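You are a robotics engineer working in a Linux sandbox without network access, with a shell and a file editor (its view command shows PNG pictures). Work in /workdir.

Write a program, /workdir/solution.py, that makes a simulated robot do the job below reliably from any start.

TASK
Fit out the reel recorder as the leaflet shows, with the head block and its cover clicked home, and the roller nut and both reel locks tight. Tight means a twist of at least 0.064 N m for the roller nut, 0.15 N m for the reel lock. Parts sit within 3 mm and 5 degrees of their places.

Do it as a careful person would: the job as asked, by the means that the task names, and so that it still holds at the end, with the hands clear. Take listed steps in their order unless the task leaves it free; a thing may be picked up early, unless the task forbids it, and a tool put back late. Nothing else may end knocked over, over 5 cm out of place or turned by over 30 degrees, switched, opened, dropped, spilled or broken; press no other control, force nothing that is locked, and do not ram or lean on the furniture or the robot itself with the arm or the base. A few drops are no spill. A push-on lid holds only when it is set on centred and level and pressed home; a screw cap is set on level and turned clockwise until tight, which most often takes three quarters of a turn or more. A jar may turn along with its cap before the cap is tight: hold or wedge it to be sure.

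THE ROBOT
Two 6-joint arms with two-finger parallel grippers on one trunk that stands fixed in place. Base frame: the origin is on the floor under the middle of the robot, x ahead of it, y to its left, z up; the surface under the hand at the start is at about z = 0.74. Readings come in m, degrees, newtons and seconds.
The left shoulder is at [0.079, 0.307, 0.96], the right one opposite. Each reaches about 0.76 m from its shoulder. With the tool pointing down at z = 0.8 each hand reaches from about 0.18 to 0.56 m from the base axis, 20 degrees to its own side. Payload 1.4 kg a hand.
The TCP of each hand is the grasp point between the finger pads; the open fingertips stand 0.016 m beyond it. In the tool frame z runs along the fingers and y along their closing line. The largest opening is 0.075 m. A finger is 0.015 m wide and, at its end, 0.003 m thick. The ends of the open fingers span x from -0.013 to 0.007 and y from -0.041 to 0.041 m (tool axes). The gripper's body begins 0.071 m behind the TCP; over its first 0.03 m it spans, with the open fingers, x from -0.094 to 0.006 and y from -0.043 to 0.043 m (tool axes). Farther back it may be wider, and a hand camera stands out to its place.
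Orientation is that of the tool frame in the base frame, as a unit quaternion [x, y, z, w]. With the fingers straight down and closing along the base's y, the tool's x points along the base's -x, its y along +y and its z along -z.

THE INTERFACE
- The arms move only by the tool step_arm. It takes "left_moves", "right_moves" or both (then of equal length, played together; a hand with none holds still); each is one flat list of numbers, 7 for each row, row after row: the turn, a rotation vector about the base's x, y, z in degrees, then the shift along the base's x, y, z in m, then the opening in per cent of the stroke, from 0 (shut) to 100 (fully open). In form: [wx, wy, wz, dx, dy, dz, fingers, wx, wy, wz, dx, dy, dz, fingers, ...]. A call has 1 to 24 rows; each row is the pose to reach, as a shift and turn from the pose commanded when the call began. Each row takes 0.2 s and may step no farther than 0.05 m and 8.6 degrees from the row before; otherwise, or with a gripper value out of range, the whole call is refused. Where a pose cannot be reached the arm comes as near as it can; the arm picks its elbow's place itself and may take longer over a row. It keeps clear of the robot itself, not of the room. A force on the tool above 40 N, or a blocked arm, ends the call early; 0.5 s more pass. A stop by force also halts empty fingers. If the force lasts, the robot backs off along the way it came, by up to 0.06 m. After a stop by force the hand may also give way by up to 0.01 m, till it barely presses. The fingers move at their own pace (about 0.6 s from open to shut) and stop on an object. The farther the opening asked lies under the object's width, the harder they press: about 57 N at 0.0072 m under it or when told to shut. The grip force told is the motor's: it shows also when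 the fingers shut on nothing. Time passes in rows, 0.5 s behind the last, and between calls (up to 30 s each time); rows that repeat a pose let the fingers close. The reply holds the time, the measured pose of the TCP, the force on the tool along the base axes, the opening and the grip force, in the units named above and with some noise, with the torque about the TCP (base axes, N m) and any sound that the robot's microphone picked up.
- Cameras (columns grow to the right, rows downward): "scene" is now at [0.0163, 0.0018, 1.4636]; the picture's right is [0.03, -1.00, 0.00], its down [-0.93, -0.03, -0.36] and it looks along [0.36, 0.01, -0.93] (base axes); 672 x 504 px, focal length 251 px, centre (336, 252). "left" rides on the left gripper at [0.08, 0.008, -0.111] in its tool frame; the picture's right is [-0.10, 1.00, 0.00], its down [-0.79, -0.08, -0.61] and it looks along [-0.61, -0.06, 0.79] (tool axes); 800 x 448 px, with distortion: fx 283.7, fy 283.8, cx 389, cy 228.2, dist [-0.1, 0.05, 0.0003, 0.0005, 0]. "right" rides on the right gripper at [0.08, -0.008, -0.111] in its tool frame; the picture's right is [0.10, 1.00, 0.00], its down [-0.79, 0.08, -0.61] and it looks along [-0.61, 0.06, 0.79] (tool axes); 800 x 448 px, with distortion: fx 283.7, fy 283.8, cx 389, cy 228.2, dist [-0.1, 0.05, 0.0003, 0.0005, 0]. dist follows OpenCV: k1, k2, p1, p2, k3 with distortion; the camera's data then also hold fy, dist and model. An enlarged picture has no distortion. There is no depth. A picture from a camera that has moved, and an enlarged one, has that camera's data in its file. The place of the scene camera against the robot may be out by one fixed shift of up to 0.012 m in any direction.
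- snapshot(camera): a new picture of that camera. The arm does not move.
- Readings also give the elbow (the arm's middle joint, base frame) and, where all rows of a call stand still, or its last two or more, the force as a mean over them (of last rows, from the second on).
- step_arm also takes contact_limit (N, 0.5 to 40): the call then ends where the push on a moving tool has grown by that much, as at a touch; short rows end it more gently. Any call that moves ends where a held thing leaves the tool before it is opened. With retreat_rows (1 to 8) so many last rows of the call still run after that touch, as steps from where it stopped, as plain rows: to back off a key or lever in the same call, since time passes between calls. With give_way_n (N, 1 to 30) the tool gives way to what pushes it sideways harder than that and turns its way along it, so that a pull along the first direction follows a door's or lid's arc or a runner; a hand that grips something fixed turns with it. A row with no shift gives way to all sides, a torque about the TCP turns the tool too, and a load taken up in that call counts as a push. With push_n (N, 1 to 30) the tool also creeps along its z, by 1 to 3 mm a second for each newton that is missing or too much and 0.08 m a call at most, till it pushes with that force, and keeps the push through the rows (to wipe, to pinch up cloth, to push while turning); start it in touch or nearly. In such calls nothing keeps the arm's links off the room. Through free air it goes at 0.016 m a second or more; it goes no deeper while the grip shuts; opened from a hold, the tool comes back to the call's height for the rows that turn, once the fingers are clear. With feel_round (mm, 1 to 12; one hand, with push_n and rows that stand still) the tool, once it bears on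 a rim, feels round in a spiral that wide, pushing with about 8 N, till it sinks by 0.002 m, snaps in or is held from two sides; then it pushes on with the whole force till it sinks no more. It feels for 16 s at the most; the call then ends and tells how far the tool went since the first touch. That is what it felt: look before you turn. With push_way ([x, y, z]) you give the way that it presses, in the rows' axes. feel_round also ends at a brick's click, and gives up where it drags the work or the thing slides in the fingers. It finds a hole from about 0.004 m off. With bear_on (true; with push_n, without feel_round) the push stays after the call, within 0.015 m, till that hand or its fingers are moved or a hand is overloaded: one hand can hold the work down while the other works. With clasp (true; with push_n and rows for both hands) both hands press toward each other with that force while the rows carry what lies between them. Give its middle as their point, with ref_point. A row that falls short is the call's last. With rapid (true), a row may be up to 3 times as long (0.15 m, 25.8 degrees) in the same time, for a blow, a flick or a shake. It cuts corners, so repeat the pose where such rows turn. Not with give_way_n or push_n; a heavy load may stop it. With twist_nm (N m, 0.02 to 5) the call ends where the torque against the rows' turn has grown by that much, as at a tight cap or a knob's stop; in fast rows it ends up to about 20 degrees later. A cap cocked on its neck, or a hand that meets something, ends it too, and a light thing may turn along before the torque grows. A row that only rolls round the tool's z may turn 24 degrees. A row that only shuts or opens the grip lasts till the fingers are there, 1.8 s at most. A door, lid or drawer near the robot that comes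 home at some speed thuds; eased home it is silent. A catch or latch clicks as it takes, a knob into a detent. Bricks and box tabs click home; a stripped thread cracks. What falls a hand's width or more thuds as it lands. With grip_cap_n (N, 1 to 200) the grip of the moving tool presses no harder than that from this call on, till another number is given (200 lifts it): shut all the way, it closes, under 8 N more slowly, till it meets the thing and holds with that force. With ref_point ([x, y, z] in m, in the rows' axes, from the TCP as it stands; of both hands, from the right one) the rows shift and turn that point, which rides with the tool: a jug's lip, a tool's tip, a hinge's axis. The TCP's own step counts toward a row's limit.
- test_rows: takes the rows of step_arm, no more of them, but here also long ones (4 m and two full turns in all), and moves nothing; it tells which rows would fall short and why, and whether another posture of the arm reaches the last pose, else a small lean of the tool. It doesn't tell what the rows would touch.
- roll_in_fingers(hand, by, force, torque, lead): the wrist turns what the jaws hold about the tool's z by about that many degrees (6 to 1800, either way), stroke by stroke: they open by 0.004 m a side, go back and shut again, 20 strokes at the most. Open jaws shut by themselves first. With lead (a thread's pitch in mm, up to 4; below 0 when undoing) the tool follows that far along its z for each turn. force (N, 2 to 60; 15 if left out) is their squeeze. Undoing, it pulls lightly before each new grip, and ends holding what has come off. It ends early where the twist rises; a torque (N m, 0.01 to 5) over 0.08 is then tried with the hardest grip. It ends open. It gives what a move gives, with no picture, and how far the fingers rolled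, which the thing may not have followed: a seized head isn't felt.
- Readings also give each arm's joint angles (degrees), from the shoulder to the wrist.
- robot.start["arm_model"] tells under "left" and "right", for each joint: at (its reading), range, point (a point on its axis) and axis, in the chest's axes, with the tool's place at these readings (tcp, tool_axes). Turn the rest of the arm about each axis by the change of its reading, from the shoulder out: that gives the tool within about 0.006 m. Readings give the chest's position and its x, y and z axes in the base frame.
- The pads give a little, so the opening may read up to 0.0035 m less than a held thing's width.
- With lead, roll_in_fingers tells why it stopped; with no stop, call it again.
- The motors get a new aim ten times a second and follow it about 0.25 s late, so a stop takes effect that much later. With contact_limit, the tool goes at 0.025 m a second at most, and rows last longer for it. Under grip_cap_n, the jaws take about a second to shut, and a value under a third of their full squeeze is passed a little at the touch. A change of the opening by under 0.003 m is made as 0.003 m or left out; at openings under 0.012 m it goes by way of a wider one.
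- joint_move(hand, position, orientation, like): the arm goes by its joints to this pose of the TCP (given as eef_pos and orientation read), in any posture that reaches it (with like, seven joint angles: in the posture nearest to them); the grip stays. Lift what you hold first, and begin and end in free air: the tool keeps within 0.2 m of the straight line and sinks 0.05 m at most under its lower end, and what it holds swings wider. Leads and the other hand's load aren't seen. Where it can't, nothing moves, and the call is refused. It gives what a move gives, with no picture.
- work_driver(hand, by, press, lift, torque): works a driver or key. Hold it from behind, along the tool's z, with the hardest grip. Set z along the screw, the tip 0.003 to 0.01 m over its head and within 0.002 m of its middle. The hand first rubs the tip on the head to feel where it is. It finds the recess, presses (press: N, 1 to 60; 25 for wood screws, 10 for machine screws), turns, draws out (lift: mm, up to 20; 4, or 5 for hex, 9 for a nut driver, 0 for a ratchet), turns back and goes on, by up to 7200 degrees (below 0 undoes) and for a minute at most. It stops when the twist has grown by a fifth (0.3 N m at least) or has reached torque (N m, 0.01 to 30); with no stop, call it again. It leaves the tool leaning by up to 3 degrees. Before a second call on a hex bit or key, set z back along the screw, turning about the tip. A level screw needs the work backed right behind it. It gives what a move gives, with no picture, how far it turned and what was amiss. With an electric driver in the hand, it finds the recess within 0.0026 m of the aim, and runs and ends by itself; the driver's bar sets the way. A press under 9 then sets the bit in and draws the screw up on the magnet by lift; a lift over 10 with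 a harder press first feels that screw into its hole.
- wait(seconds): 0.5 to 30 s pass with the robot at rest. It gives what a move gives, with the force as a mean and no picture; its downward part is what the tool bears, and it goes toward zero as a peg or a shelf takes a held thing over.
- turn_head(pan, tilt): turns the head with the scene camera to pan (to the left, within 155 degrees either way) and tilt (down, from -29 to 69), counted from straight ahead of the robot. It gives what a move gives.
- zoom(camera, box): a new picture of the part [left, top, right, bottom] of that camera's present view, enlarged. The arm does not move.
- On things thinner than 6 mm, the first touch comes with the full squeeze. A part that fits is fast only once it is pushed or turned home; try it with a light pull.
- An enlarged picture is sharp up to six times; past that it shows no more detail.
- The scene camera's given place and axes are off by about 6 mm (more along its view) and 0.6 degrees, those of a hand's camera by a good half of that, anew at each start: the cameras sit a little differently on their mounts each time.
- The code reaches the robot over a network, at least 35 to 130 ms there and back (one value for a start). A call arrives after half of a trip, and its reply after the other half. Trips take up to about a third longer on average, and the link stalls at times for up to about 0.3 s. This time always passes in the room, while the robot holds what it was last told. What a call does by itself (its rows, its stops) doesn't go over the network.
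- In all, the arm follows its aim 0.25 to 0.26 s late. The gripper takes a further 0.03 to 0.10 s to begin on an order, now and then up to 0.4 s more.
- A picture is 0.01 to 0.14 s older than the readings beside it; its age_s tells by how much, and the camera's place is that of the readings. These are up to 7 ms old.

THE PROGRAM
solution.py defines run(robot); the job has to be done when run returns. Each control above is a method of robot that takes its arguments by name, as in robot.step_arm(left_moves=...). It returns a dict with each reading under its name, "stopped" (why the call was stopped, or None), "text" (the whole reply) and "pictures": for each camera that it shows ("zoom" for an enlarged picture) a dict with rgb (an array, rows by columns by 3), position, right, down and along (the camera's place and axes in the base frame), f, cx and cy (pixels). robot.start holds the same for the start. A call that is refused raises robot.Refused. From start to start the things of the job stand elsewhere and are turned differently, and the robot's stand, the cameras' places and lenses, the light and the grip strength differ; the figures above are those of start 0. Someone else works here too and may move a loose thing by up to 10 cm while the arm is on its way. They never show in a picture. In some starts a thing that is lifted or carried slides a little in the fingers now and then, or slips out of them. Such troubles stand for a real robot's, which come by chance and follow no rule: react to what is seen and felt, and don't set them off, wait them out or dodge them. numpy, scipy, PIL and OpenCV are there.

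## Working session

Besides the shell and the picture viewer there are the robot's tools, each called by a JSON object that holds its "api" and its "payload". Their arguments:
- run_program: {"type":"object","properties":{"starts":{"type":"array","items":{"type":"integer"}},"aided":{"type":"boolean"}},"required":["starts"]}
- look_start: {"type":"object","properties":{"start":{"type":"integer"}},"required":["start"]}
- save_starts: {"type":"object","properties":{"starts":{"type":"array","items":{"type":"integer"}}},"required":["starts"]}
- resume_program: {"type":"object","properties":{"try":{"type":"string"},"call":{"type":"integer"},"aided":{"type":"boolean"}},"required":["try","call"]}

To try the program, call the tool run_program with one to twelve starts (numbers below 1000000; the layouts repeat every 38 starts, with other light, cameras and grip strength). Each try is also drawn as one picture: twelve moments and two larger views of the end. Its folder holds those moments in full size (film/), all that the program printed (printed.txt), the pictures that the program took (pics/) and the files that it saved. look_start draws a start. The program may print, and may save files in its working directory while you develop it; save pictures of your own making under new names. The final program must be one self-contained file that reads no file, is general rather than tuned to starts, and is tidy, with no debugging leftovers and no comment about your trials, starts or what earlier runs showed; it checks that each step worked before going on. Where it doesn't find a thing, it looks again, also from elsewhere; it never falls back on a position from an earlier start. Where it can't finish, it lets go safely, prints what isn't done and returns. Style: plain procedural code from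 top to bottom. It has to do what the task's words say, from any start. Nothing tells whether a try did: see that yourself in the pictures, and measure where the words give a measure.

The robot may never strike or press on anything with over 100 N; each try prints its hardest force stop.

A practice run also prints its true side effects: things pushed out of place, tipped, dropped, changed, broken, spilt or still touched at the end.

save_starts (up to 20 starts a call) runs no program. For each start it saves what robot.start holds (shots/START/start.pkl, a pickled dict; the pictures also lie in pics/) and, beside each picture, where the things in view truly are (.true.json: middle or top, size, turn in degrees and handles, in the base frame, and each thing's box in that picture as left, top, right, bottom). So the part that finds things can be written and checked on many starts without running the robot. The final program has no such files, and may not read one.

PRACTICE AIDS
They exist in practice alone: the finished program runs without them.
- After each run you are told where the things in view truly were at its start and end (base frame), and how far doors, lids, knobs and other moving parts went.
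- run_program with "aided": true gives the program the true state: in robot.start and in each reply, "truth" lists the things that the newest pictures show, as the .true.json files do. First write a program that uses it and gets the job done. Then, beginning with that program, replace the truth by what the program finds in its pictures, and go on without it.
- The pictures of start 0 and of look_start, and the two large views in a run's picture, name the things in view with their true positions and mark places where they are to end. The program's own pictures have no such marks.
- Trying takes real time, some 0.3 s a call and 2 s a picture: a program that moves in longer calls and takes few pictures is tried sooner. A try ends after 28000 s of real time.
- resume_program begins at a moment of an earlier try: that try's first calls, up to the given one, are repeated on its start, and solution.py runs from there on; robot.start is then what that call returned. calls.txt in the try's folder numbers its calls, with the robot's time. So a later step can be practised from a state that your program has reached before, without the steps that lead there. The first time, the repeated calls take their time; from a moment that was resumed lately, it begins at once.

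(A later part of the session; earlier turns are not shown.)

```bash
cd /workdir && cat src/a_geometry.py src/d_arm.py src/e_motion.py src/f_looking.py
```

```text
import itertools
import math
import re
from types import SimpleNamespace

import cv2
import numpy as np
from scipy.ndimage import map_coordinates
from scipy.optimize import least_squares
from scipy.spatial import ConvexHull
from scipy.spatial.transform import Rotation

MM = 0.001
DEG = math.pi / 180
HANDS = ("left", "right")
JOINT_AXES = (2, 1, 1, 1, 0, 2)
JOINT_SCATTER = np.array([0.13, 0.2, 0.25, 0.17, 0.13, 0.13]) * DEG
JOINT_STIFFNESS = np.array([80, 80, 80, 20, 10, 10])
STROKE = 0.075
LEAST_BEND = 10 * DEG
RELAY_COST = 7.0
DRAG_COST = 8.0
HOVER = 0.004
GIVE = 0.00015
BLOCKED = 0.007
TABLE_HEIGHT = 0.74
HEAD_POSES = ((7, 58), (-8, 62), (22, 55), (7, 48), (7, 68))
inv = np.linalg.inv
norm = np.linalg.norm


# ---------------------------------------------------------------- poses (4 x 4)

def frame(rotation=None, place=None):
    pose = np.eye(4)
    if rotation is not None:
        pose[:3, :3] = rotation
    if place is not None:
        pose[:3, 3] = place
    return pose


def shift(x, y, z):
    return frame(place=[x, y, z])


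def turn(axis, angle):
    return frame(Rotation.from_euler(axis, angle).as_matrix())


def apply(pose, points):
    return np.asarray(points) @ pose[:3, :3].T + pose[:3, 3]


def from_twist(twist):
    return frame(Rotation.from_rotvec(twist[3:]).as_matrix(), twist[:3])


def to_twist(pose):
    return np.r_[pose[:3, 3], Rotation.from_matrix(pose[:3, :3]).as_rotvec()]


def gap(start, end):
    """The shift and the turn, in base axes, that lead from one pose to another."""
    spin = Rotation.from_matrix(end[:3, :3] @ start[:3, :3].T).as_rotvec()
    return np.r_[end[:3, 3] - start[:3, 3], spin]


def moved(pose, step):
    return frame(Rotation.from_rotvec(step[3:]).as_matrix() @ pose[:3, :3], pose[:3, 3] + step[:3])


def heading(pose):
    return math.atan2(pose[1, 0], pose[0, 0])


def lean(pose):
    return math.acos(min(1.0, pose[2, 2]))


def wrap(angle, period=2 * math.pi):
    return (angle + period / 2) % period - period / 2


def upright(x, y, z, yaw=0.0):
    return shift(x, y, z) @ turn("z", yaw)


# ---------------------------------------------------------------- the arms' geometry
# Six angles describe an arm: swing, shoulder, elbow, wrist pitch, wrist side tilt and roll.

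def axis_turns(axis, angles):
    first, second = (axis + 1) % 3, (axis + 2) % 3
    poses = np.zeros(np.shape(angles) + (4, 4))
    poses[..., axis, axis] = poses[..., 3, 3] = 1
    poses[..., first, first] = poses[..., second, second] = np.cos(angles)
    poses[..., second, first], poses[..., first, second] = np.sin(angles), -np.sin(angles)
    return poses


def joint_frames(arm, angles):
    """The frames of the six joints and of the tool, for one set of angles or many."""
    out, upper, fore, wrist = arm.lengths
    links = (arm.base, (out, 0, 0), (0, 0, upper), (0, 0, fore), (0, 0, wrist), (0, 0, 0))
    pose, frames = np.eye(4), []
    for index, (link, axis) in enumerate(zip(links, JOINT_AXES)):
        pose = pose @ shift(*link) @ axis_turns(axis, np.asarray(angles)[..., index])
        frames.append(pose)
    return frames + [pose @ shift(*arm.tip)]


def forward(arm, angles):
    return joint_frames(arm, angles)[-1]


def inverse(arm, poses, least_bend=0.0):
    """The angles for one tool pose or many; the elbow bends the least where a pose is too far."""
    out, upper, fore, wrist = arm.lengths
    centre = poses[..., :3, 3] - poses[..., :3, :3] @ arm.tip - arm.base
    swing = np.arctan2(centre[..., 1], centre[..., 0])
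    local = axis_turns(2, -swing) @ poses
    pitch = np.arctan2(local[..., 0, 2], local[..., 2, 2]) % (2 * math.pi)
    far = np.hypot(centre[..., 0], centre[..., 1]) - out - wrist * np.sin(pitch)
    high = centre[..., 2] - wrist * np.cos(pitch)
    elbow = np.arccos(np.clip((far ** 2 + high ** 2 - upper ** 2 - fore ** 2) / (2 * upper * fore), -1, math.cos(least_bend)))
    shoulder = np.arctan2(far, high) - np.arctan2(fore * np.sin(elbow), upper + fore * np.cos(elbow))
    side = -np.arcsin(np.clip(local[..., 1, 2], -1, 1))
    roll = np.arctan2(local[..., 1, 0], local[..., 1, 1])
    return np.stack([swing, shoulder, elbow, pitch - shoulder - elbow, side, roll], -1)


def read_pose(reply, hand):
    return frame(Rotation.from_quat(reply[f"{hand}_orientation"]).as_matrix(), reply[f"{hand}_eef_pos"])


def make_arm(start, hand):
    model = start["arm_model"][hand]
    points, axes, ranges, readings = (np.delete(model[key], 2, 0) for key in ("point", "axis", "range", "at"))
    wrist = points[4] + axes[4] * ((points[5] - points[4]) @ axes[4])
    arm = SimpleNamespace(
        hand=hand, base=np.array(start["chest position"]) + [*points[0, :2], points[1, 2]],
        lengths=[norm((points[1] - points[0])[:2]), norm(points[2] - points[1]), norm(points[3] - points[2]), norm(wrist - points[3])],
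        tip=np.array(model["tool_axes"]) @ (model["tcp"] - wrist))
    arm.angles = inverse(arm, read_pose(start, hand))
    own_axes = [pose[:3, axis] for pose, axis in zip(joint_frames(arm, arm.angles), JOINT_AXES)]
    arm.scale = np.sign((own_axes * axes).sum(1)) * DEG
    arm.zero = arm.angles - arm.scale * readings
    arm.limits = np.sort(arm.zero + arm.scale * ranges.T, axis=0)
    arm.stuck, arm.adrift, arm.hold = np.zeros(6), False, None
    arm.aim, arm.fingers, arm.opening, arm.held = arm.angles.copy(), 100.0, start[f"{hand}_opening"], None
    arm.offsets, arm.sag = np.zeros(6), np.zeros(3)
    arm.given_mount = inv(read_pose(start, hand)) @ prepare(start["pictures"][hand]).pose
    arm.mount, arm.mount_share = arm.given_mount, 0.0
    return arm


def tool_pose(arm, angles=None):
    """Where the tool truly is, by the present calibration."""
    return shift(*arm.sag) @ forward(arm, (arm.angles if angles is None else angles) + arm.offsets)


def angles_for(arm, poses):
    return inverse(arm, shift(*-arm.sag) @ poses) - arm.offsets


def within_reach(arm, poses, least_bend):
    """Angles for poses that may be too far, and are then fallen short of."""
    angles = inverse(arm, shift(*-arm.sag) @ poses, least_bend + max(0.0, arm.offsets[2])) - arm.offsets
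    return np.clip(angles, arm.limits[0] + 2 * DEG, arm.limits[1] - 2 * DEG)


def jacobian(arm, angles, point):
    """How a point that rides with the tool shifts, and how the tool turns, with each joint."""
    frames = joint_frames(arm, angles + arm.offsets)
    axes = np.array([pose[:3, axis] for pose, axis in zip(frames, JOINT_AXES)])
    levers = point - arm.sag - np.array([pose[:3, 3] for pose in frames[:6]])
    return np.vstack([np.cross(axes, levers).T, axes.T])


def update_angles(arm, angles, pose, doubt):
    """Takes on angles, known so well, after matching them to a pose as the motors read it."""
    sharpness = 1 / np.array([0.05 * MM] * 3 + [0.08 * DEG] * 3)
    slopes = jacobian(arm, angles, tool_pose(arm, angles)[:3, 3]) * sharpness[:, None]
    miss = gap(forward(arm, angles), pose) * sharpness
    arm.angles = angles + np.linalg.solve(slopes.T @ slopes + np.eye(6) / doubt ** 2, slopes.T @ miss)


def held_pose(arm):
    return tool_pose(arm) @ arm.holding


def has_part(arm):
    """Whether the fingers are still as far apart as the part is wide."""
    return abs(arm.opening - arm.hold.width) < 0.005


# ---------------------------------------------------------------- moving
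# Each joint trails its aim by its friction, so every aim is set that much ahead.

def lead_for(angles, sense):
    friction = np.array([0.3, 0.85 + 0.75 * abs(math.sin(angles[1])), 0.75, 0.6, 0.6, 0.55])
    return (sense * friction - [0, 0.15, 0.15, 0, 0, 0]) * DEG


def listen(job, reply):
    """Keeps track of the catch last heard: it snaps as it takes, and pops if it is pulled out."""
    sounds = re.findall("snap|click|pop", " ".join(re.findall("heard:.*", reply["text"])))
    if sounds:
        job.clicked = sounds[-1] != "pop"
    return reply


def take_readings(job, reply):
    job.reply = listen(job, reply)
    for arm in job.arms:
        angles = arm.zero + arm.scale * np.delete(reply[f"{arm.hand}_joint angles"], 2)
        update_angles(arm, angles, read_pose(reply, arm.hand), 0.06 * DEG)
        arm.opening = reply[f"{arm.hand}_opening"]
    return reply


def rest(job, seconds=0.5):
    return take_readings(job, job.robot.wait(seconds=seconds))


def row_lengths(arm, path, stride, sweep):
    poses = forward(arm, path)
    steps = np.array([gap(before, after) for before, after in zip(poses, poses[1:])])
    return np.maximum(norm(steps[:, :3], axis=1) / stride, norm(steps[:, 3:], axis=1) / sweep)


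def send(job, arm, aims, **options):
    """Plays joint aims as rows, and tells whether they ran to their end."""
    aims = np.vstack([arm.aim, np.clip(aims, arm.limits[0] + 0.5 * DEG, arm.limits[1] - 0.5 * DEG)])
    while (lengths := row_lengths(arm, aims, 0.047, 8.2 * DEG)).max() > 1:
        long = np.flatnonzero(lengths > 1)
        aims = np.insert(aims, long + 1, (aims[long] + aims[long + 1]) / 2, 0)
    for batch in np.array_split(aims[1:], math.ceil((len(aims) - 1) / 24)):
        origin = forward(arm, arm.aim)
        steps = [gap(origin, pose) for pose in forward(arm, batch)]
        rows = [float(value) for step in steps for value in (*step[3:] / DEG, *step[:3], arm.fingers)]
        reply = take_readings(job, job.robot.step_arm(**{f"{arm.hand}_moves": rows}, **options))
        arm.aim = batch[-1]
        trace(job, arm, "send", len(batch), options)  # DEV
        if reply["stopped"] or "out of reach" in reply["text"]:
            for each in job.arms:
                each.aim, each.adrift = each.angles.copy(), True
            return False
    return True


def take_bearings(job, arm):
    """After a call has ended early the commanded pose is unknown: sets it anew, in free air."""
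    if not arm.adrift:
        return
    pose = forward(arm, arm.angles)
    try:
        reply = job.robot.joint_move(hand=arm.hand, position=pose[:3, 3].tolist(), like=list(job.reply[f"{arm.hand}_joint angles"]),
                                     orientation=Rotation.from_matrix(pose[:3, :3]).as_quat().tolist())
    except job.robot.Refused:
        return
    arm.aim, arm.adrift = arm.angles.copy(), False
    take_readings(job, reply)
    trace(job, arm, "bearings")  # DEV


def bearing(arm, angles, force):
    """How far the joints' springs must be wound for the finger tips to exert a force."""
    return jacobian(arm, angles, apply(tool_pose(arm, angles), [0, 0, 0.012]))[:3].T @ force / JOINT_STIFFNESS


def follow(job, arm, path, stride=0.035, hold=1, down=0.0, **options):
    """Leads the arm through a list of joint angles and eases it in at the end, bearing down so hard."""
    path = np.vstack([arm.angles, path])
    path = np.vstack([path[:1]] + [np.linspace(before, after, 5)[1:] for before, after in zip(path, path[1:])])
    marks = np.r_[0, np.cumsum(row_lengths(arm, path, stride, min(7 * DEG, stride * 4)) + 1e-9)]
    count = math.ceil(marks[-1])
    stops = marks[-1] / count * np.r_[0.4, np.arange(1, count), count - 0.3, count]
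    goals = np.array([np.interp(stops, marks, column) for column in path.T]).T
    anchor, sense, aims = path[0], np.zeros(6), []
    for goal in goals:
        moving = np.abs(goal - anchor) > 0.02 * DEG
        sense, anchor = np.where(moving, np.sign(goal - anchor), sense), np.where(moving, goal, anchor)
        aims.append(goal + lead_for(goal, sense) + arm.stuck * (arm.stuck * sense > 0) + bearing(arm, goal, [0, 0, -down]))
    done = send(job, arm, aims + aims[-1:] * hold, **options)
    stayed = np.abs(arm.angles - path[0]) < 0.06 * DEG
    arm.stuck = stayed * sense * np.minimum(np.maximum(arm.stuck * sense, 0) + 0.15 * DEG, 0.6 * DEG)
    return done


def straight(job, arm, goal, stride=0.02, **options):
    """Moves the tool along a straight line."""
    here = tool_pose(arm)
    step = gap(here, goal)
    count = math.ceil(norm(step[:3]) / 0.01 + norm(step[3:]) / 0.1) + 1
    poses = np.array([moved(here, step * part) for part in np.linspace(0, 1, count + 1)[1:]])
    return follow(job, arm, within_reach(arm, poses, LEAST_BEND / 2), stride, **options)


def nudge(job, arm, miss, weights, point):
    """Takes out a miss (shift of a point, turn) with the joints that can do it most exactly."""
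    slopes, miss = weights @ jacobian(arm, arm.angles, point), weights @ miss
    best = None
    for joints in itertools.product((False, True), repeat=6):
        used = slopes * joints
        change = np.linalg.solve(used.T @ used + np.eye(6) / (8 * DEG) ** 2, used.T @ miss)
        cost = ((used @ change - miss) ** 2).sum() + ((used * JOINT_SCATTER) ** 2).sum()
        if any(joints) and (best is None or cost < best[0]):
            best = cost, change
    follow(job, arm, [arm.angles + best[1]], 0.01, hold=2)


def settle(job, arm, goal, riding, allowed, slant=(0, 0), tries=8):
    """Brings a frame that rides with the tool to a goal.

    Allowed are the misses across, in height, in tilt and in heading; with a slant, a miss
    across counts from the line that rises at that slant from the goal.
    """
    weights = np.diag(1 / np.array(allowed)[[0, 0, 1, 2, 2, 3]])
    weights[:2, 2] = -np.array(slant) / allowed[0]
    for attempt in range(tries + 1):
        here = tool_pose(arm) @ riding
        miss = gap(here, goal)
        sizes = weights @ miss
        note("  settle", attempt, sizes * np.array(allowed)[[0, 0, 1, 2, 2, 3]] * [1e3, 1e3, 1e3, 57, 57, 57])  # DEV
        if max(norm(sizes[:2]), abs(sizes[2]), norm(sizes[3:5]), abs(sizes[5])) < 1 + attempt / 16:
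            return attempt
        if attempt < tries:
            nudge(job, arm, miss, weights, here[:3, 3])
    return tries + 1


def press(job, arm, angles, force):
    """Bears down with about this force where the arm has these angles; the joints' springs give the force."""
    wound = bearing(arm, angles, [0, 0, -force])
    aim = angles + wound + lead_for(angles, np.clip(wound * JOINT_STIFFNESS / 0.3, -1, 1)) * (force > 0)
    return send(job, arm, list(np.linspace(arm.aim, aim, 4)[1:]) + [aim] * 2)


def grip(job, arm, opening, **options):
    """Sets the fingers and waits for them, while the arm pushes no way."""
    arm.fingers = float(np.clip(100 * opening / STROKE, 0, 100))
    send(job, arm, [arm.angles] * (3 if opening else 6), **options)


# ---------------------------------------------------------------- looking with the hands' cameras

def look(job, arm):
    """A picture from a hand's camera, placed by the present calibration."""
    view = prepare(listen(job, job.robot.snapshot(camera=arm.hand))["pictures"][arm.hand])
    view.pose = tool_pose(arm) @ arm.mount
    view.hand = placed(hand_shape(arm.opening), inv(arm.mount))
    return view


def enlarge(job, camera, view, points, most=5.0):
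    """An enlarged picture of what lies round these points (base frame)."""
    spots = pixels(view, apply(inv(view.pose), points))
    scale = np.clip(1 / (np.ptp(spots, axis=0) / view.size).max(), 1, most)
    half = view.size / scale / 2
    middle = np.clip((spots.min(0) + spots.max(0)) / 2, half, view.size - half)
    box = [int(value) for value in (*middle - half, *middle + half)]
    close = prepare(listen(job, job.robot.zoom(camera=camera, box=box))["pictures"]["zoom"])
    close.pose = view.pose
    return close


def box_corners(kind, spare=0.0):
    half = (kind.half + spare) / MM
    return np.vstack([rectangle(0, 0, *half, z) for z in (-spare / MM, (kind.height + spare) / MM)]) * MM


def fit_mount(arm, view):
    """Finds from the open fingers in a picture where the camera truly sits on the hand."""
    shape, prior = finger_shape(arm.opening), inv(arm.given_mount)
    for seed in sorted(itertools.product((-6, 0, 6), (-6, 0, 6), (-14, -7, 0, 7, 14)), key=norm):
        if arm.mount_share > 0.88:
            break
        fit = refine([view], shape, shift(*np.array(seed) * MM) @ prior, [0.005] * 3 + [0.003] * 3, (), (12, 8, 6, 4, 2.5, 1.5, 1), prior)
        if fit.share > arm.mount_share:
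            arm.mount, arm.mount_share = inv(fit.pose), fit.share


def plain_shape(kind):
    """A reel may turn and is a mere drum when it is not the thing looked for."""
    return PLAIN_REEL if kind.round and kind.period else kind.shape


def deck_shape(job):
    """The deck with all that has been fitted to it."""
    return DECK + [piece for part in job.parts if part.seated for piece in placed(plain_shape(part.kind), part.seat)]


def sight_deck(job, view, reach=0.0, blockers=()):
    """Fits the deck in a hand's picture, in the camera's frame; None where it does not show.

    Edges that run side by side can hold a fit a little off, so it is shaken to see if it settles better.
    """
    shape, guess, blockers = deck_shape(job), inv(view.pose) @ job.recorder, view.hand + list(blockers)
    spread = [0.02] * 3 + [0.06] * 3
    fit = refine([view], shape, guess, spread, blockers, (10, 8, 6, 4, 2.5, 1.5, 1))
    if reach and fit.share < 0.8:
        for seed in scan(view, shape, guess, reach, 0.003, np.arange(-6, 7, 3) * DEG, blockers):
            fit = max(fit, refine([view], shape, seed, spread, blockers, (10, 8, 6, 4, 2.5, 1.5, 1)), key=lambda each: each.share)
    for step in np.array([(2, 2, 2), (-2, -2, 2), (2, -2, -2), (-2, 2, -2)]) * MM:
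        if fit.share < 0.93:
            fit = max(fit, refine([view], shape, fit.pose @ shift(*step), spread, blockers, (8, 5, 3, 2, 1), guess), key=lambda each: each.share)
    note("  deck", round(fit.share, 2), fit.count, tw(inv(guess) @ fit.pose), fit.doubt * [1e3, 1e3, 1e3, 57, 57, 57])  # DEV
    return fit if fit.share > 0.58 and fit.count > 60 else None


def calibrate(job, arm, view, fit):
    """Adds a sighting of the deck, and fits both arms' joint offsets and sag and the recorder's place to all of them."""
    job.sightings.append((arm, arm.angles.copy(), fit))
    spread = np.r_[[0.01, 0.01, 2 * DEG], 2 * ([1.5 * DEG] * 6 + [0.001, 0.001, 0.006])]

    def use(values):
        x, y, yaw = job.surveyed + values[:3] * spread[:3]
        job.recorder = upright(x, y, job.table + DECK_HEIGHT, yaw)
        for each, own in zip(job.arms, (values * spread)[3:].reshape(2, 9)):
            each.offsets, each.sag = own[:6], own[6:]

    def misses(values):
        use(values)
        found = [to_twist(inv(tool_pose(each, angles)) @ job.recorder @ inv(each.mount @ seen.pose))
                 / np.hypot([0.001] * 3 + [0.3 * DEG] * 3, seen.doubt[[0, 0, 2, 3, 3, 5]]) for each, angles, seen in job.sightings]
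        return np.concatenate(found + [values])

    job.calibration = least_squares(misses, job.calibration, loss="soft_l1", f_scale=2.0, max_nfev=8).x
    use(job.calibration)
    view.pose = tool_pose(arm) @ arm.mount


def likeness(colours, table, colour):
    """How well colours match one that is given against the table's."""
    ratio = np.log((colours + 2) / (table + 2))
    tints = np.stack([ratio.mean(-1), ratio[..., 0] - ratio[..., 1], ratio[..., 2] - ratio[..., 1]], -1)
    return np.exp(-0.5 * (((tints - colour) / (np.array([0.3, 0.1, 0.1]) + 0.17 * np.abs(colour))) ** 2).sum(-1))


def top_colour(view, kind, pose):
    """The colour of a part's top, if it has this pose in the camera's frame."""
    return np.median(colours_at(view.rgb, pixels(view, apply(pose, circle(0, 0, kind.ring, kind.height / MM)[None] * MM)))[0], 0)


def fit_part(view, kind, guess, spread, blockers, reach, yaws=(0.0,)):
    """The best fit of a part near a guess, both in the camera's frame."""
    seeds = [guess] + scan(view, kind.shape, guess, reach, max(0.0007, reach / 12), yaws, blockers)
    spread = [*spread[:5], spread[5] if kind.period else 1e-4]
    fits = [refine([view], kind.shape, seed, spread, blockers, (4, 3, 2, 1.5, 1, 0.6, 0.4)) for seed in seeds]
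    best = max(fits, key=lambda fit: fit.share).pose
    for step in (-0.005, 0.005):
        seed = shift(*best[:3, 3] / norm(best[:3, 3]) * step) @ best
        fits.append(refine([view], kind.shape, seed, spread, blockers, (2, 1.5, 1, 0.6, 0.4), best))
    return max(fits, key=lambda fit: fit.share)
```

```bash
cd /workdir && cat devlib.txt | head -70 && ls runs | tail -30 && cat st.py | head -50
```

```text
import time, pickle, os
np.set_printoptions(precision=2,suppress=True,linewidth=200)
_LOG=[None]
def tw(M):
    t=to_twist(M); return np.r_[t[:3]*1000,t[3:]/DEG]
def note(*a):
    if os.environ.get('NOTE_STDOUT'): print(*a); return
    if _LOG[0] is None: _LOG[0]=open('log.txt','w',buffering=1)
    print(*a,file=_LOG[0])
def trace(job,arm,tag,n=0,options=None):
    r=job.reply; h=arm.hand; p=tool_pose(arm)
    extra=''
    extra=' '.join(l for l in r['text'].split('\n') if not l.startswith(('left_','right_','chest','head pan','clock','left joints','right joints','stops so')))[:420]
    note(f"[{getattr(job.robot,'n',0)} t{r['clock']:.0f} {h[0]} {tag}{n}] p {p[:3,3]*1000} lag {(arm.aim-arm.angles)/DEG} F {r[h+'_ft_force']} op {arm.opening*1000:.1f}",options or '',extra)
class Counter:
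    def __init__(s,robot): s.r=robot; s.n=0; s.pics=0; s.start=robot.start; s.Refused=robot.Refused; s.truth=robot.start.get('truth')
    def __getattr__(s,name):
        f=getattr(s.r,name)
        def g(**k):
            s.n+=1; r=f(**k)
            if r.get('pictures'): s.pics+=1; note(f'  pic {s.pics} (call {s.n})',name,k)
            if r.get('truth'): s.truth=r['truth']
            return r
        return g
NAMES={'rubber pinch roller':'pinch roller','red tape reel':'red reel','empty blue reel':'blue reel'}
def true_things(truth):
    out=[]
    for t in truth:
        n=NAMES.get(t['name'],t['name'])
        if n in KINDS:
            P=upright(*t['centre'][:2],t['foot_top_z'][0],t['yaw']*DEG)
            if n=='head block': P=P@shift(0,0.001,0)
            out.append((n,P))
    return out
def aided_job(robot,start,truth):
    job=SimpleNamespace(robot=robot,reply=start,arms=[make_arm(start,h) for h in HANDS],table=0.74,sightings=[],calibration=np.zeros(21),parts=[],clicked=False,poor_views=[],scene_fix=np.eye(4))
    rec=[t for t in truth if t['name']=='reel recorder'][0]
    job.surveyed=np.array([*rec['centre'][:2],rec['yaw']*DEG]); job.recorder=upright(*rec['centre'][:2],0.81,rec['yaw']*DEG)
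    job.leaflet=upright(rec['centre'][0]+0.215,rec['centre'][1],0.74,-math.pi/2)
    T=true_things(truth)
    for name,seat,pin,lead,torque in STEPS:
        S=shift(*np.array(seat)*MM); c=[i for i,t in enumerate(T) if t[0]==name]
        P=T.pop(min(c,key=lambda i:norm((T[i][1]-job.recorder@S)[:2,3])))[1] if c else None
        job.parts.append(SimpleNamespace(name=name,kind=KINDS[name],seat=S,pin=pin*MM,lead=lead*MM,torque=torque,pose=P,seated=False,clicks=name.startswith('head'),home=False,turned=0.0,done=False))
    pts=[p.pose[:2,3] for p in job.parts if p.pose is not None]+list(apply(job.recorder,rectangle(0,0,153,112,0)*MM)[:,:2])
    job.ground=ConvexHull(pts).equations
    return job

def report(job,part):
    note('STEP',part.name,part.done,'call',job.robot.n,'t',job.reply['clock'],'cpu',round(time.process_time()))
    try: pickle.dump({k:v for k,v in vars(job).items() if k not in('robot','reply')},open(f'job_{job.robot.n}.pkl','wb'))
    except Exception as e: note('pickle',e)
024_start47
024_start48
024_start52
024_start53
024_start56
024_start57
025_start39
025_start40
025_start42
025_start43
025_start44
025_start46
025_start48
025_start49
025_start52
025_start53
025_start56
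025_start57
026_start76
026_start77
026_start78
026_start79
026_start80
026_start81
026_start82
026_start83
026_start84
026_start85
026_start86
026_start87
import sys,glob,re
for d in sorted(glob.glob(f'/workdir/runs/{int(sys.argv[1]):03d}_start*'),key=lambda d:int(d.split('start')[-1])):
    out=[]; cur=dict(P=0,C=0,F=0,S=0); last=0
    for l in open(d+'/log.txt'):
        if l.startswith('PLAN'): cur['P']+=1
        elif l.startswith('CONTACT'): cur['C']+=1
        elif l.startswith('FITTED'): cur['F']+=1
        elif l.startswith('  stroke'): cur['S']+=1
        elif l.startswith('STEP'):
            m=re.match(r'STEP (.*) (True|False) call (\d+)',l); n=int(m[3]); nm=m[1].split(); nm=(nm[1] if nm[0] in('head','reel','roller') else nm[0])[:3]
            out.append(f"{nm}{'' if m[2]=='True' else '!!'}:{n-last}" + (f" P{cur['P']}" if cur['P']>1 else '')+f" c{cur['C']}"+(f" F{cur['F']}" if cur['F']>1+(cur['S']>0) else '')+(f" s{cur['S']}" if cur['S']>15 else '')); last=n; cur=dict(P=0,C=0,F=0,S=0)
    t=open(d+'/log.txt').read()
    print(d.split('start')[-1],'|'.join(out),*[f'[{k} x{t.count(k)}]' for k in('left the tool','passed its limit','was blocked','out of reach','thud','crack') if k in t])
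```

```bash
cd /workdir && cat > tmp/ops.py <<'E'
import glob,re,collections,numpy as np
ops=collections.defaultdict(list); pit=collections.defaultdict(list); held=collections.defaultdict(list)
for d in sorted(glob.glob('runs/02[456]_start*')):
    name=None; first=False; state=None
    for l in open(d+'/log.txt'):
        if l.startswith('PLAN'):
            m=re.match(r'PLAN (.*) (left|right) (\S+) (\S+) (True|False)',l); name=m[1]; first=True; state='plan'; pitch=m[3]
            cur=[pitch,0,d[5:]]; 
            if m[5]=='False': pit[name].append(cur)
        elif l.startswith(('STROKES','PRESS')): state=l.split()[0]
        elif 'gripped' in l and name:
            op=float(re.search(r' op (\S+)',l)[1]); ops[name,state].append(op)
        elif l.startswith('  held') and first:
            first=False; v=[float(x) for x in re.search(r'\[(.*)\]',l)[1].split()]; held[name].append(v+[float(l.split()[1])])
        elif l.startswith('CONTACT'): cur[1]+=1
for k,v in sorted(ops.items()):
    v=np.sort(v); print(k,len(v),'low',v[:6],'med',np.median(v),'high',v[-3:])
by=collections.defaultdict(list)
for n,v in pit.items():
    for p,c,d in v:
        if c: by[int(p)].append(c)
for p in sorted(by): print(p,len(by[p]),round(np.mean(by[p]),2),max(by[p]))
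np.set_printoptions(precision=1,suppress=True,linewidth=200)
for n,v in held.items():
    v=np.array(v); print(n,len(v),'abs95',np.percentile(np.abs(v[:,:6]),95,axis=0),'max',np.abs(v[:,:6]).max(0),'share min',np.sort(v[:,6])[:3]*100)
E
python3 tmp/ops.py
```

```text
('blue reel', 'plan') 37 low [42.1 42.2 42.9 42.9 42.9 42.9] med 43.9 high [44.  44.  44.1]
('guide roller', 'PRESS') 3 low [22.  22.2 22.4] med 22.2 high [22.  22.2 22.4]
('guide roller', 'plan') 79 low [17.5 21.3 21.3 21.3 21.3 21.3] med 21.8 high [22.3 22.3 22.4]
('head block', 'plan') 44 low [25.  25.2 25.2 25.2 25.2 25.2] med 25.5 high [59.7 59.7 59.7]
('head cover', 'plan') 40 low [40.  40.2 40.2 40.2 40.2 40.2] med 40.3 high [40.5 40.5 40.7]
('pinch roller', 'plan') 33 low [26.9 26.9 26.9 27.  27.1 27.2] med 27.6 high [28.1 28.1 28.1]
('red reel', 'plan') 46 low [49.6 49.8 49.8 49.8 49.8 49.8] med 50.9 high [52.1 52.2 52.2]
('reel lock', 'STROKES') 858 low [27.9 27.9 27.9 27.9 28.  28. ] med 28.8 high [29.3 29.3 29.5]
('reel lock', 'plan') 67 low [27.8 27.9 27.9 27.9 28.  28. ] med 28.8 high [29.3 29.3 29.3]
('roller nut', 'STROKES') 431 low [ 0.  19.2 19.3 19.3 19.3 19.3] med 19.8 high [26.9 26.9 26.9]
('roller nut', 'plan') 33 low [19.  19.2 19.2 19.3 19.4 19.4] med 19.8 high [20.1 20.1 20.1]
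-24 5 1.2 2
-18 2 2.0 2
-12 4 2.25 3
-6 1 20.0 20
0 119 2.24 20
6 36 2.14 7
12 48 2.29 12
18 41 2.44 12
24 56 2.89 18
30 22 3.32 16
36 12 5.33 21
42 1 2.0 2
guide roller 77 abs95 [0.3 1.8 1.5 3.5 1.2 0. ] max [3.4 3.7 3.  5.9 2.  0.1] share min [63. 64. 67.]
head block 42 abs95 [2.7 1.2 2.  0.9 1.5 0.7] max [3.9 2.8 3.4 1.2 2.8 1.4] share min [71. 72. 79.]
head cover 38 abs95 [2.1 0.4 1.4 1.2 1.6 0.4] max [2.5 0.6 2.3 1.4 2.2 0.7] share min [77. 77. 83.]
pinch roller 33 abs95 [0.2 1.2 1.6 1.1 2.  0. ] max [0.3 1.4 2.2 1.3 2.1 0. ] share min [89. 89. 89.]
roller nut 33 abs95 [0.3 0.9 0.9 1.1 0.9 0. ] max [0.4 2.2 1.1 1.3 1.1 0. ] share min [75. 79. 80.]
red reel 37 abs95 [0.3 1.  0.8 0.9 0.7 0.8] max [0.5 1.1 1.1 1.5 0.8 1.9] share min [72. 72. 72.]
blue reel 37 abs95 [0.3 1.2 1.3 0.9 0.8 0.9] max [0.4 1.3 2.5 1.1 0.9 1.3] share min [74. 74. 74.]
reel lock 67 abs95 [0.3 1.2 1.7 1.  1.4 0. ] max [0.4 2.5 2.1 2.3 2.2 0. ] share min [60. 67. 70.]
```

```bash
cd /workdir && grep -h -A4 "left the tool" runs/02[3456]_start*/log.txt | cut -c1-260 | head -60; grep -c "op 26.9" runs/026*/log.txt
```

```text
[349 t434 r send17] p [ 606.63 -212.79  813.74] lag [ 26.29 -28.6   31.46   4.23 -17.82 -34.35] F [0.0, 0.0, 0.7] op 0.0  stopped in row 5 (right hand): the held thing left the tool; the commanded pose is now the measured one
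[350 t434 r bearings0] p [ 606.63 -212.79  813.74] lag [0. 0. 0. 0. 0. 0.] F [2.7, -0.3, 0.4] op 0.0  
[352 t437 r send3] p [ 606.53 -212.69  813.64] lag [-0.01 -0.01  0.03 -0.05  0.   -0.01] F [-0.1, -0.7, -0.5] op 40.0  
[353 t438 r send6] p [ 605.5  -212.71  845.99] lag [-0.   -1.63 -1.42  0.96  0.04 -0.01] F [-0.9, -0.4, -4.1] op 40.0  
travel right 0 0 0.005 [-75.16  -1.38  90.08  92.94  -1.81   1.1 ]
--
[633 t946 l send23] p [505.08 328.59 912.16] lag [-50.19  16.61 -18.36  -5.49 -29.06 -80.24] F [-0.5, 0.5, -1.0] op 1.5  heard: thud stopped in row 8 (left hand): the held thing left the tool; the commanded pose is now the measured one
[634 t947 l bearings0] p [505.18 328.42 912.26] lag [0.03 0.   0.02 0.01 0.02 0.01] F [-0.9, -0.7, -0.7] op 0.0  
[636 t950 l send3] p [504.99 328.32 912.35] lag [-0.01  0.03 -0.02 -0.03  0.   -0.  ] F [-0.1, 0.1, 0.8] op 62.7  
[637 t951 l send6] p [504.87 328.06 946.05] lag [ 0.02  1.08 -1.12  0.78 -0.04 -0.03] F [-9.2, -1.1, -3.3] op 62.7  
travel left 0 0 0.005 [73.78 -2.3  90.73 87.87 -1.53 -0.63]
--
[56 t89 l send5] p [283.22 473.9  789.21] lag [ 0.09 -1.21 -1.26  0.95  0.04  0.1 ] F [0.5, 0.0, -0.5] op 0.0  stopped in row 5 (left hand): the held thing left the tool; the commanded pose is now the measured one
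[58 t91 l send5] p [281.47 472.63 776.05] lag [-0.02  2.98  1.1  -3.53 -0.01 -0.12] F [-1.8, -1.5, 12.7] op 0.0  
[59 t93 l send3] p [289.48 469.57 778.32] lag [ 0.21  0.21  0.33  0.23 -2.2   0.2 ] F [2.4, -0.5, 2.5] op 39.8  
[60 t93 l bearings0] p [290.28 468.72 778.42] lag [ 0.1  -0.04  0.06 -0.06 -0.21  0.1 ] F [0.7, 0.4, 1.7] op 39.8  
[61 t95 l send6] p [290.14 467.16 813.46] lag [ 0.11 -1.13 -1.18  0.69 -0.17  0.09] F [0.0, -0.2, -4.4] op 40.0  
--
[236 t317 l send5] p [331.94 580.08 790.34] lag [ 0.13 -1.54 -0.87  0.5  -0.    0.09] F [-0.1, -0.1, -0.8] op 0.0  stopped in row 5 (left hand): the held thing left the tool; the commanded pose is now the measured one
[238 t320 l send5] p [331.84 579.9  779.34] lag [ 0.    2.72  1.69 -3.53  0.01 -0.1 ] F [-2.5, 0.3, 10.7] op 0.0  
[239 t321 l send3] p [329.87 576.2  781.4 ] lag [ 0.01  0.26 -0.04 -1.11 -0.22  0.  ] F [-0.7, 1.7, 2.3] op 43.5  
[240 t322 l bearings0] p [329.39 576.28 781.6 ] lag [-0.05 -0.01  0.06 -0.15  0.03 -0.02] F [-0.1, 0.1, 1.0] op 43.5  
[241 t324 l send6] p [328.68 574.19 814.9 ] lag [ 0.1  -1.32 -1.59  1.05 -0.02  0.04] F [-0.5, -1.3, -4.6] op 43.7  
--
[143 t204 r send5] p [379.35 -10.16 837.97] lag [-0.06  1.05  0.6   0.49 -0.45  0.01] F [-1.0, -2.1, 1.5] op 0.0  stopped in row 5 (right hand): the held thing left the tool; the commanded pose is now the measured one
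  pic 57 (call 144) snapshot {'camera': 'right'}
  deck 0.94 337 [-3.52 -5.74 -1.71  0.23 -0.01 -0.14] [0.12 0.19 0.12 0.07 0.07 0.07]
  pic 58 (call 145) zoom {'camera': 'right', 'box': [293, 155, 453, 245]}
  held 0.76 237 [ 7.4  -3.47 -3.25 -3.6  -2.03  0.05]
runs/026_start76/log.txt:0
runs/026_start77/log.txt:0
runs/026_start78/log.txt:0
runs/026_start79/log.txt:0
runs/026_start80/log.txt:16
runs/026_start81/log.txt:0
runs/026_start82/log.txt:0
runs/026_start83/log.txt:0
runs/026_start84/log.txt:0
runs/026_start85/log.txt:0
runs/026_start86/log.txt:0
runs/026_start87/log.txt:4
```

```bash
cd /workdir && cat > tmp/slips.py <<'E'
import glob,re
for d in sorted(glob.glob('runs/0*_start*')):
    try: L=open(d+'/log.txt').read().split('\n')
    except: continue
    name=None; tg=None; pg=None; st=None
    for i,l in enumerate(L):
        if l.startswith('PLAN'): name=l[5:30]; st='plan'
        if l.startswith('STROKES'): st='strokes'
        if 'gripped' in l:
            m=re.match(r'\[(\d+) t(\d+).*? p \[(.*?)\]',l)
            if m: tg,pg=(int(m[1]),int(m[2])),m[3]
            op=re.search(r' op (\S+)',l)
            if st=='strokes' and 'nut' in (name or '') and op and abs(float(op[1])-20)>3 and d[5:8]>='025': print('   odd nut grip',d,op[1])
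        if 'left the tool' in l:
            m=re.match(r'\[(\d+) t(\d+).*? p \[(.*?)\]',l)
            print(d[5:],name,st,'| grip',tg,pg,'| lost',m and (m[1],m[2],m[3]),'thud' in l)
E
python3 tmp/slips.py
```

```text
010_start13 None None | grip None None | lost ('39', '68', ' 218.68 -448.65  756.98') False
011_start16 None None | grip (451, 820)  200.19 -184.43  768.05 | lost ('621', '1185', '411.9  -37.11 851.72') False
011_start16 None None | grip (451, 820)  200.19 -184.43  768.05 | lost None False
011_start8 None None | grip (97, 138)  410.07 -418.33  756.33 | lost ('196', '293', '245.91 -48.16 854.31') False
011_start8 None None | grip (97, 138)  410.07 -418.33  756.33 | lost None False
020_start38 head cover right 0 1.6 Fa plan | grip (259, 355)  450.11 -337.64  767.06 | lost ('264', '361', ' 448.79 -330.71  900.02') False
020_start54 guide roller right 0 2.3  plan | grip (107, 154)  555.15 -164.47  762.75 | lost ('112', '159', ' 542.58 -159.61  893.75') True
024_start43 guide roller right 30 7.2 plan | grip (344, 428)  648.66 -321.23  760.7  | lost ('349', '434', ' 606.63 -212.79  813.74') False
   odd nut grip runs/025_start49 26.4
025_start52 blue reel left 24 6.0 Fal plan | grip (628, 940) 472.03 415.54 757.75 | lost ('633', '946', '505.08 328.59 912.16') True
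   odd nut grip runs/025_start53 26.9
026_start80 guide roller left 0 1.1 F plan | grip (55, 86) 283.48 474.65 764.76 | lost ('56', '89', '283.22 473.9  789.21') False
026_start80 head block left 0 1.7 Fal plan | grip (235, 315) 331.46 580.96 765.52 | lost ('236', '317', '331.94 580.08 790.34') False
026_start81 guide roller right 30 7.9 plan | grip (106, 160)  642.19 -316.    754.35 | lost ('143', '204', '379.35 -10.16 837.97') False
```

```bash
cd /workdir && cat ed.py && cat src/c_vision.py
```

```text
def sub(path, old, new):
    path='/workdir/src/'+path if not path.startswith('/') else path
    s=open(path).read()
    assert s.count(old)==1,(path,old[:70],s.count(old))
    open(path,'w').write(s.replace(old,new))
def between(path, a, b, new):
    path='/workdir/src/'+path if not path.startswith('/') else path
    s=open(path).read(); i=s.index(a); j=s.index(b,i) if b else len(s)
    open(path,'w').write(s[:i]+new+s[j:])
A,B,C,D,E,F,G,H,I,J='a_geometry.py b_shapes.py c_vision.py d_arm.py e_motion.py f_looking.py g_planning.py h_survey.py i_handling.py j_job.py'.split()


# ---------------------------------------------------------------- pictures

def prepare(picture):
    """A picture with its camera's pose and its colours on a scale that light does not change."""
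    axes = np.array([picture["right"], picture["down"], picture["along"]], float).T
    rgb = np.asarray(picture["rgb"], np.float32)
    return SimpleNamespace(
        pose=frame(Rotation.from_matrix(axes).as_matrix(), picture["position"]),
        focal=np.array([picture["f"], picture.get("fy", picture["f"])]),
        centre=np.array([picture["cx"], picture["cy"]]) - 0.5, dist=picture.get("dist"),
        size=np.array(rgb.shape[1::-1]), rgb=cv2.GaussianBlur(rgb, (0, 0), 0.8))


def pixels(view, points):
    """Where points, given in the camera's frame, show in the picture."""
    flat = points[..., :2] / np.maximum(points[..., 2:], 0.005)
    if view.dist is not None:
        k1, k2, p1, p2 = view.dist[:4]
        x, y = flat[..., 0], flat[..., 1]
        r2 = x * x + y * y
        scale = 1 + k1 * r2 + k2 * r2 * r2
        flat = np.stack([x * scale + 2 * p1 * x * y + p2 * (r2 + 2 * x * x),
                         y * scale + p1 * (r2 + 2 * y * y) + 2 * p2 * x * y], -1)
    return flat * view.focal + view.centre


def colours_at(image, spots):
    spots = np.asarray(spots, np.float32)
    return cv2.remap(image, spots[..., 0], spots[..., 1], cv2.INTER_LINEAR, borderMode=cv2.BORDER_REPLICATE)


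def covered(points, eye, shape):
    """Which points lie behind a solid of the shape, seen from the eye."""
    hidden = np.zeros(len(points), bool)
    rays = points - eye
    reach = 1 - 0.6 * MM / norm(rays, axis=1)
    for piece in shape:
        if piece.planes is None:
            continue
        rate = rays @ piece.planes[:, :3].T
        height = piece.planes[:, :3] @ eye + piece.planes[:, 3] + 0.1 * MM
        crossing = -height / np.where(np.abs(rate) < 1e-12, 1e-12, rate)
        enters = np.where(rate < 0, crossing, 0).max(1)
        leaves = np.where(rate >= 0, crossing, 9).min(1)
        hidden |= enters < np.minimum(leaves, reach)
    return hidden


def silhouette(points):
    """Which corners of a convex solid, given in the camera's frame, lie on its outline."""
    ahead = points.mean(0) / norm(points.mean(0))
    right = np.cross([0, 1, 0], ahead)
    flat = np.c_[points @ right, points @ np.cross(ahead, right)] / np.maximum(points @ ahead, 0.001)[:, None]
    return cv2.convexHull((flat * 1000).astype(np.float32), clockwise=True, returnPoints=False).ravel()


def outline(view, shape, pose, blockers=(), spacing=4.0):
    """Points on the visible edges of a shape, with their pixels and outward normals.

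    The pose leads from the shape's frame to the camera's; blockers are in the camera's frame.
    """
    eye = inv(pose)[:3, 3]
    starts, ends, dark = [], [], []
    for piece in shape:
        ring, seen = piece.points, apply(pose, piece.points)
        if piece.dark is None or seen[:, 2].max() < 0.03:
            continue
        if piece.planes is not None:
            ring = ring[silhouette(seen)]
        elif np.cross(ring[1] - ring[0], eye - ring[0])[2] < 0:
            ring = ring - [0, 0, piece.lip]
        count = len(ring) - (not piece.closed)
        starts.append(ring[:count])
        ends.append(np.roll(ring, -1, 0)[:count])
        dark.append(np.full(count, piece.dark))
    if not starts:
        return SimpleNamespace(points=np.zeros((0, 3)), spots=np.zeros((0, 2)), normals=np.zeros((0, 2)), dark=np.zeros(0))
    starts, ends, dark = np.vstack(starts), np.vstack(ends), np.concatenate(dark)
    depth = np.maximum(norm((starts + ends) / 2 - eye, axis=1), 0.08)
    total = np.r_[0, np.cumsum(norm(ends - starts, axis=1) * view.focal[0] / depth)]
    marks = np.arange(spacing / 2, total[-1], spacing)
    index = np.searchsorted(total, marks) - 1
    runs = (ends - starts)[index]
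    points = starts[index] + runs * ((marks - total[index]) / np.diff(total)[index])[:, None]
    seen = apply(pose, points)
    spots = pixels(view, seen)
    along = pixels(view, apply(pose, points + runs * 0.001)) - spots
    normals = np.c_[-along[:, 1], along[:, 0]] / (norm(along, axis=1)[:, None] + 1e-12)
    keep = (seen[:, 2] > 0.03) & (spots > 3).all(1) & (spots < view.size - 4).all(1)
    keep[keep] = ~covered(points[keep], eye, shape) & ~covered(seen[keep], np.zeros(3), blockers)
    return SimpleNamespace(points=points[keep], spots=spots[keep], normals=normals[keep], dark=dark[index][keep])


def edge_strength(inner, outer, dark):
    """How much two colours differ, in the sense that is expected."""
    change = (outer - inner) / ((outer + inner) / 2 + 25)
    level = (outer.min(-1) - inner.min(-1)) / ((outer.min(-1) + inner.min(-1)) / 2 + 25)
    tint = change - change.mean(-1, keepdims=True)
    either = np.sqrt((change ** 2).mean(-1) + 3 * (tint ** 2).mean(-1))
    return np.where(dark == 0, either, level * dark)


def find_edges(view, edge, reach):
    """For each outline point: the offset along its normal to the best edge, and its strength."""
    steps = np.arange(-math.ceil(reach) - 2, math.ceil(reach) + 2.1, 0.5)
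    lines = edge.spots[:, None] + edge.normals[:, None] * steps[None, :, None]
    sideways = edge.normals[:, None, ::-1] * [1, -1]
    profile = sum(colours_at(view.rgb, lines + k * sideways) for k in (-1, 0, 1)) / 3
    inner, outer, steps = profile[:, :-4], profile[:, 4:], steps[2:-2]
    strength = edge_strength(inner, outer, edge.dark[:, None])
    slope = np.where(edge.dark[:, None] == 0, norm(outer - inner, axis=2), (outer.min(2) - inner.min(2)) * edge.dark[:, None])
    peak = (slope[:, 1:-1] >= slope[:, :-2]) & (slope[:, 1:-1] > slope[:, 2:])
    merit = np.tanh(strength[:, 1:-1] / 0.25) * np.exp(-0.7 * (steps[1:-1] / reach) ** 2) * peak
    best = merit.argmax(1) + 1
    rows = np.arange(len(best))
    before, here, after = (slope[rows, best + k] for k in (-1, 0, 1))
    fine = np.clip(0.5 * (before - after) / np.minimum(before - 2 * here + after, -1e-6), -1, 1)
    return steps[best] + 0.5 * fine, np.where(merit.max(1) > 0, strength[rows, best], 0)


def refine(views, shape, pose, spread, blockers=(), reaches=(6, 4, 2.5, 1.5, 1.0), prior=None):
    """Fits a shape's pose in the camera's frame to the edges in views taken from one place.

    Spread is how far (shift, turn; in the shape's axes) it may lie from the prior; reaches are
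    the search lengths in thousandths of a radian times four, about one plain pixel each.
    """
    prior = pose if prior is None else prior
    nudges = [from_twist(1e-5 * unit) for unit in np.eye(6)]
    share = count = 0
    information = np.diag(1 / np.square(spread))
    for reach in reaches:
        found = []
        for view in views:
            edge = outline(view, shape, pose, blockers)
            if len(edge.points):
                span = max(1.5, reach * view.focal[0] / 284)
                offsets, strength = find_edges(view, edge, span)
                goals = edge.spots + edge.normals * offsets[:, None]
                found.append((view, edge, goals, np.tanh(strength / 0.15) * (strength > 0.04), span))
        if not found:
            return SimpleNamespace(pose=pose, share=0.0, count=0, doubt=np.array(spread))
        for _ in range(4):
            information = np.diag(1 / np.square(spread))
            pull = -information @ to_twist(inv(prior) @ pose)
            good = count = 0
            for view, edge, goals, trust, span in found:
                misses = [((goals - pixels(view, apply(pose @ nudge, edge.points))) * edge.normals).sum(1)
                          for nudge in [np.eye(4)] + nudges]
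                slopes = (misses[0][:, None] - np.array(misses[1:]).T) / 1e-5
                width = max(0.6, span / 3)
                weights = trust / (1 + (misses[0] / width) ** 2) ** 2 / (2 * width) ** 2
                information = information + slopes.T @ (slopes * weights[:, None])
                pull = pull + slopes.T @ (weights * misses[0])
                good += ((np.abs(misses[0]) < 0.8 + view.focal[0] / 1200) & (trust > 0)).sum()
                count += len(trust)
            pose = pose @ from_twist(np.linalg.solve(information, pull))
        share = good / count
    return SimpleNamespace(pose=pose, share=share, count=count, doubt=np.sqrt(np.diag(inv(information))))


def scan(view, shape, pose, reach, step, yaws=(0.0,), blockers=(), keep=3):
    """Slides and turns a shape in its own plane; gives the poses whose outline fits best."""
    ticks = np.arange(-reach, reach + step / 2, step)
    grid = np.stack([*np.meshgrid(ticks, ticks), np.zeros((len(ticks),) * 2)], -1).reshape(-1, 3)
    half = max(1.0, 0.7 * step * view.focal[0] / norm(pose[:3, 3]))
    smooth = cv2.GaussianBlur(view.rgb, (0, 0), 0.6 * half)
    results = []
    for yaw in yaws:
        turned = pose @ turn("z", yaw)
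        edge = outline(view, shape, turned, blockers, 2.0)
        if len(edge.points) < 8:
            continue
        pick = np.linspace(0, len(edge.points) - 1, min(120, len(edge.points))).astype(int)
        spots = pixels(view, apply(turned, edge.points[pick])[None] + (grid @ pose[:3, :3].T)[:, None])
        reach_out = edge.normals[pick] * half
        strength = edge_strength(colours_at(smooth, spots - reach_out), colours_at(smooth, spots + reach_out), edge.dark[pick])
        inside = (spots > 0).all(2) & (spots < view.size).all(2)
        score = (np.tanh(strength / 0.3) * inside).mean(1).reshape(len(ticks), -1).astype(np.float32)
        peaks = np.flatnonzero(score >= cv2.dilate(score, np.ones((5, 5), np.uint8)))
        for index in peaks[np.argsort(-score.ravel()[peaks])[:keep]]:
            results.append((score.ravel()[index], pose @ shift(*grid[index]) @ turn("z", yaw)))
    results.sort(key=lambda result: -result[0])
    return [result[1] for result in results[:keep]]
```

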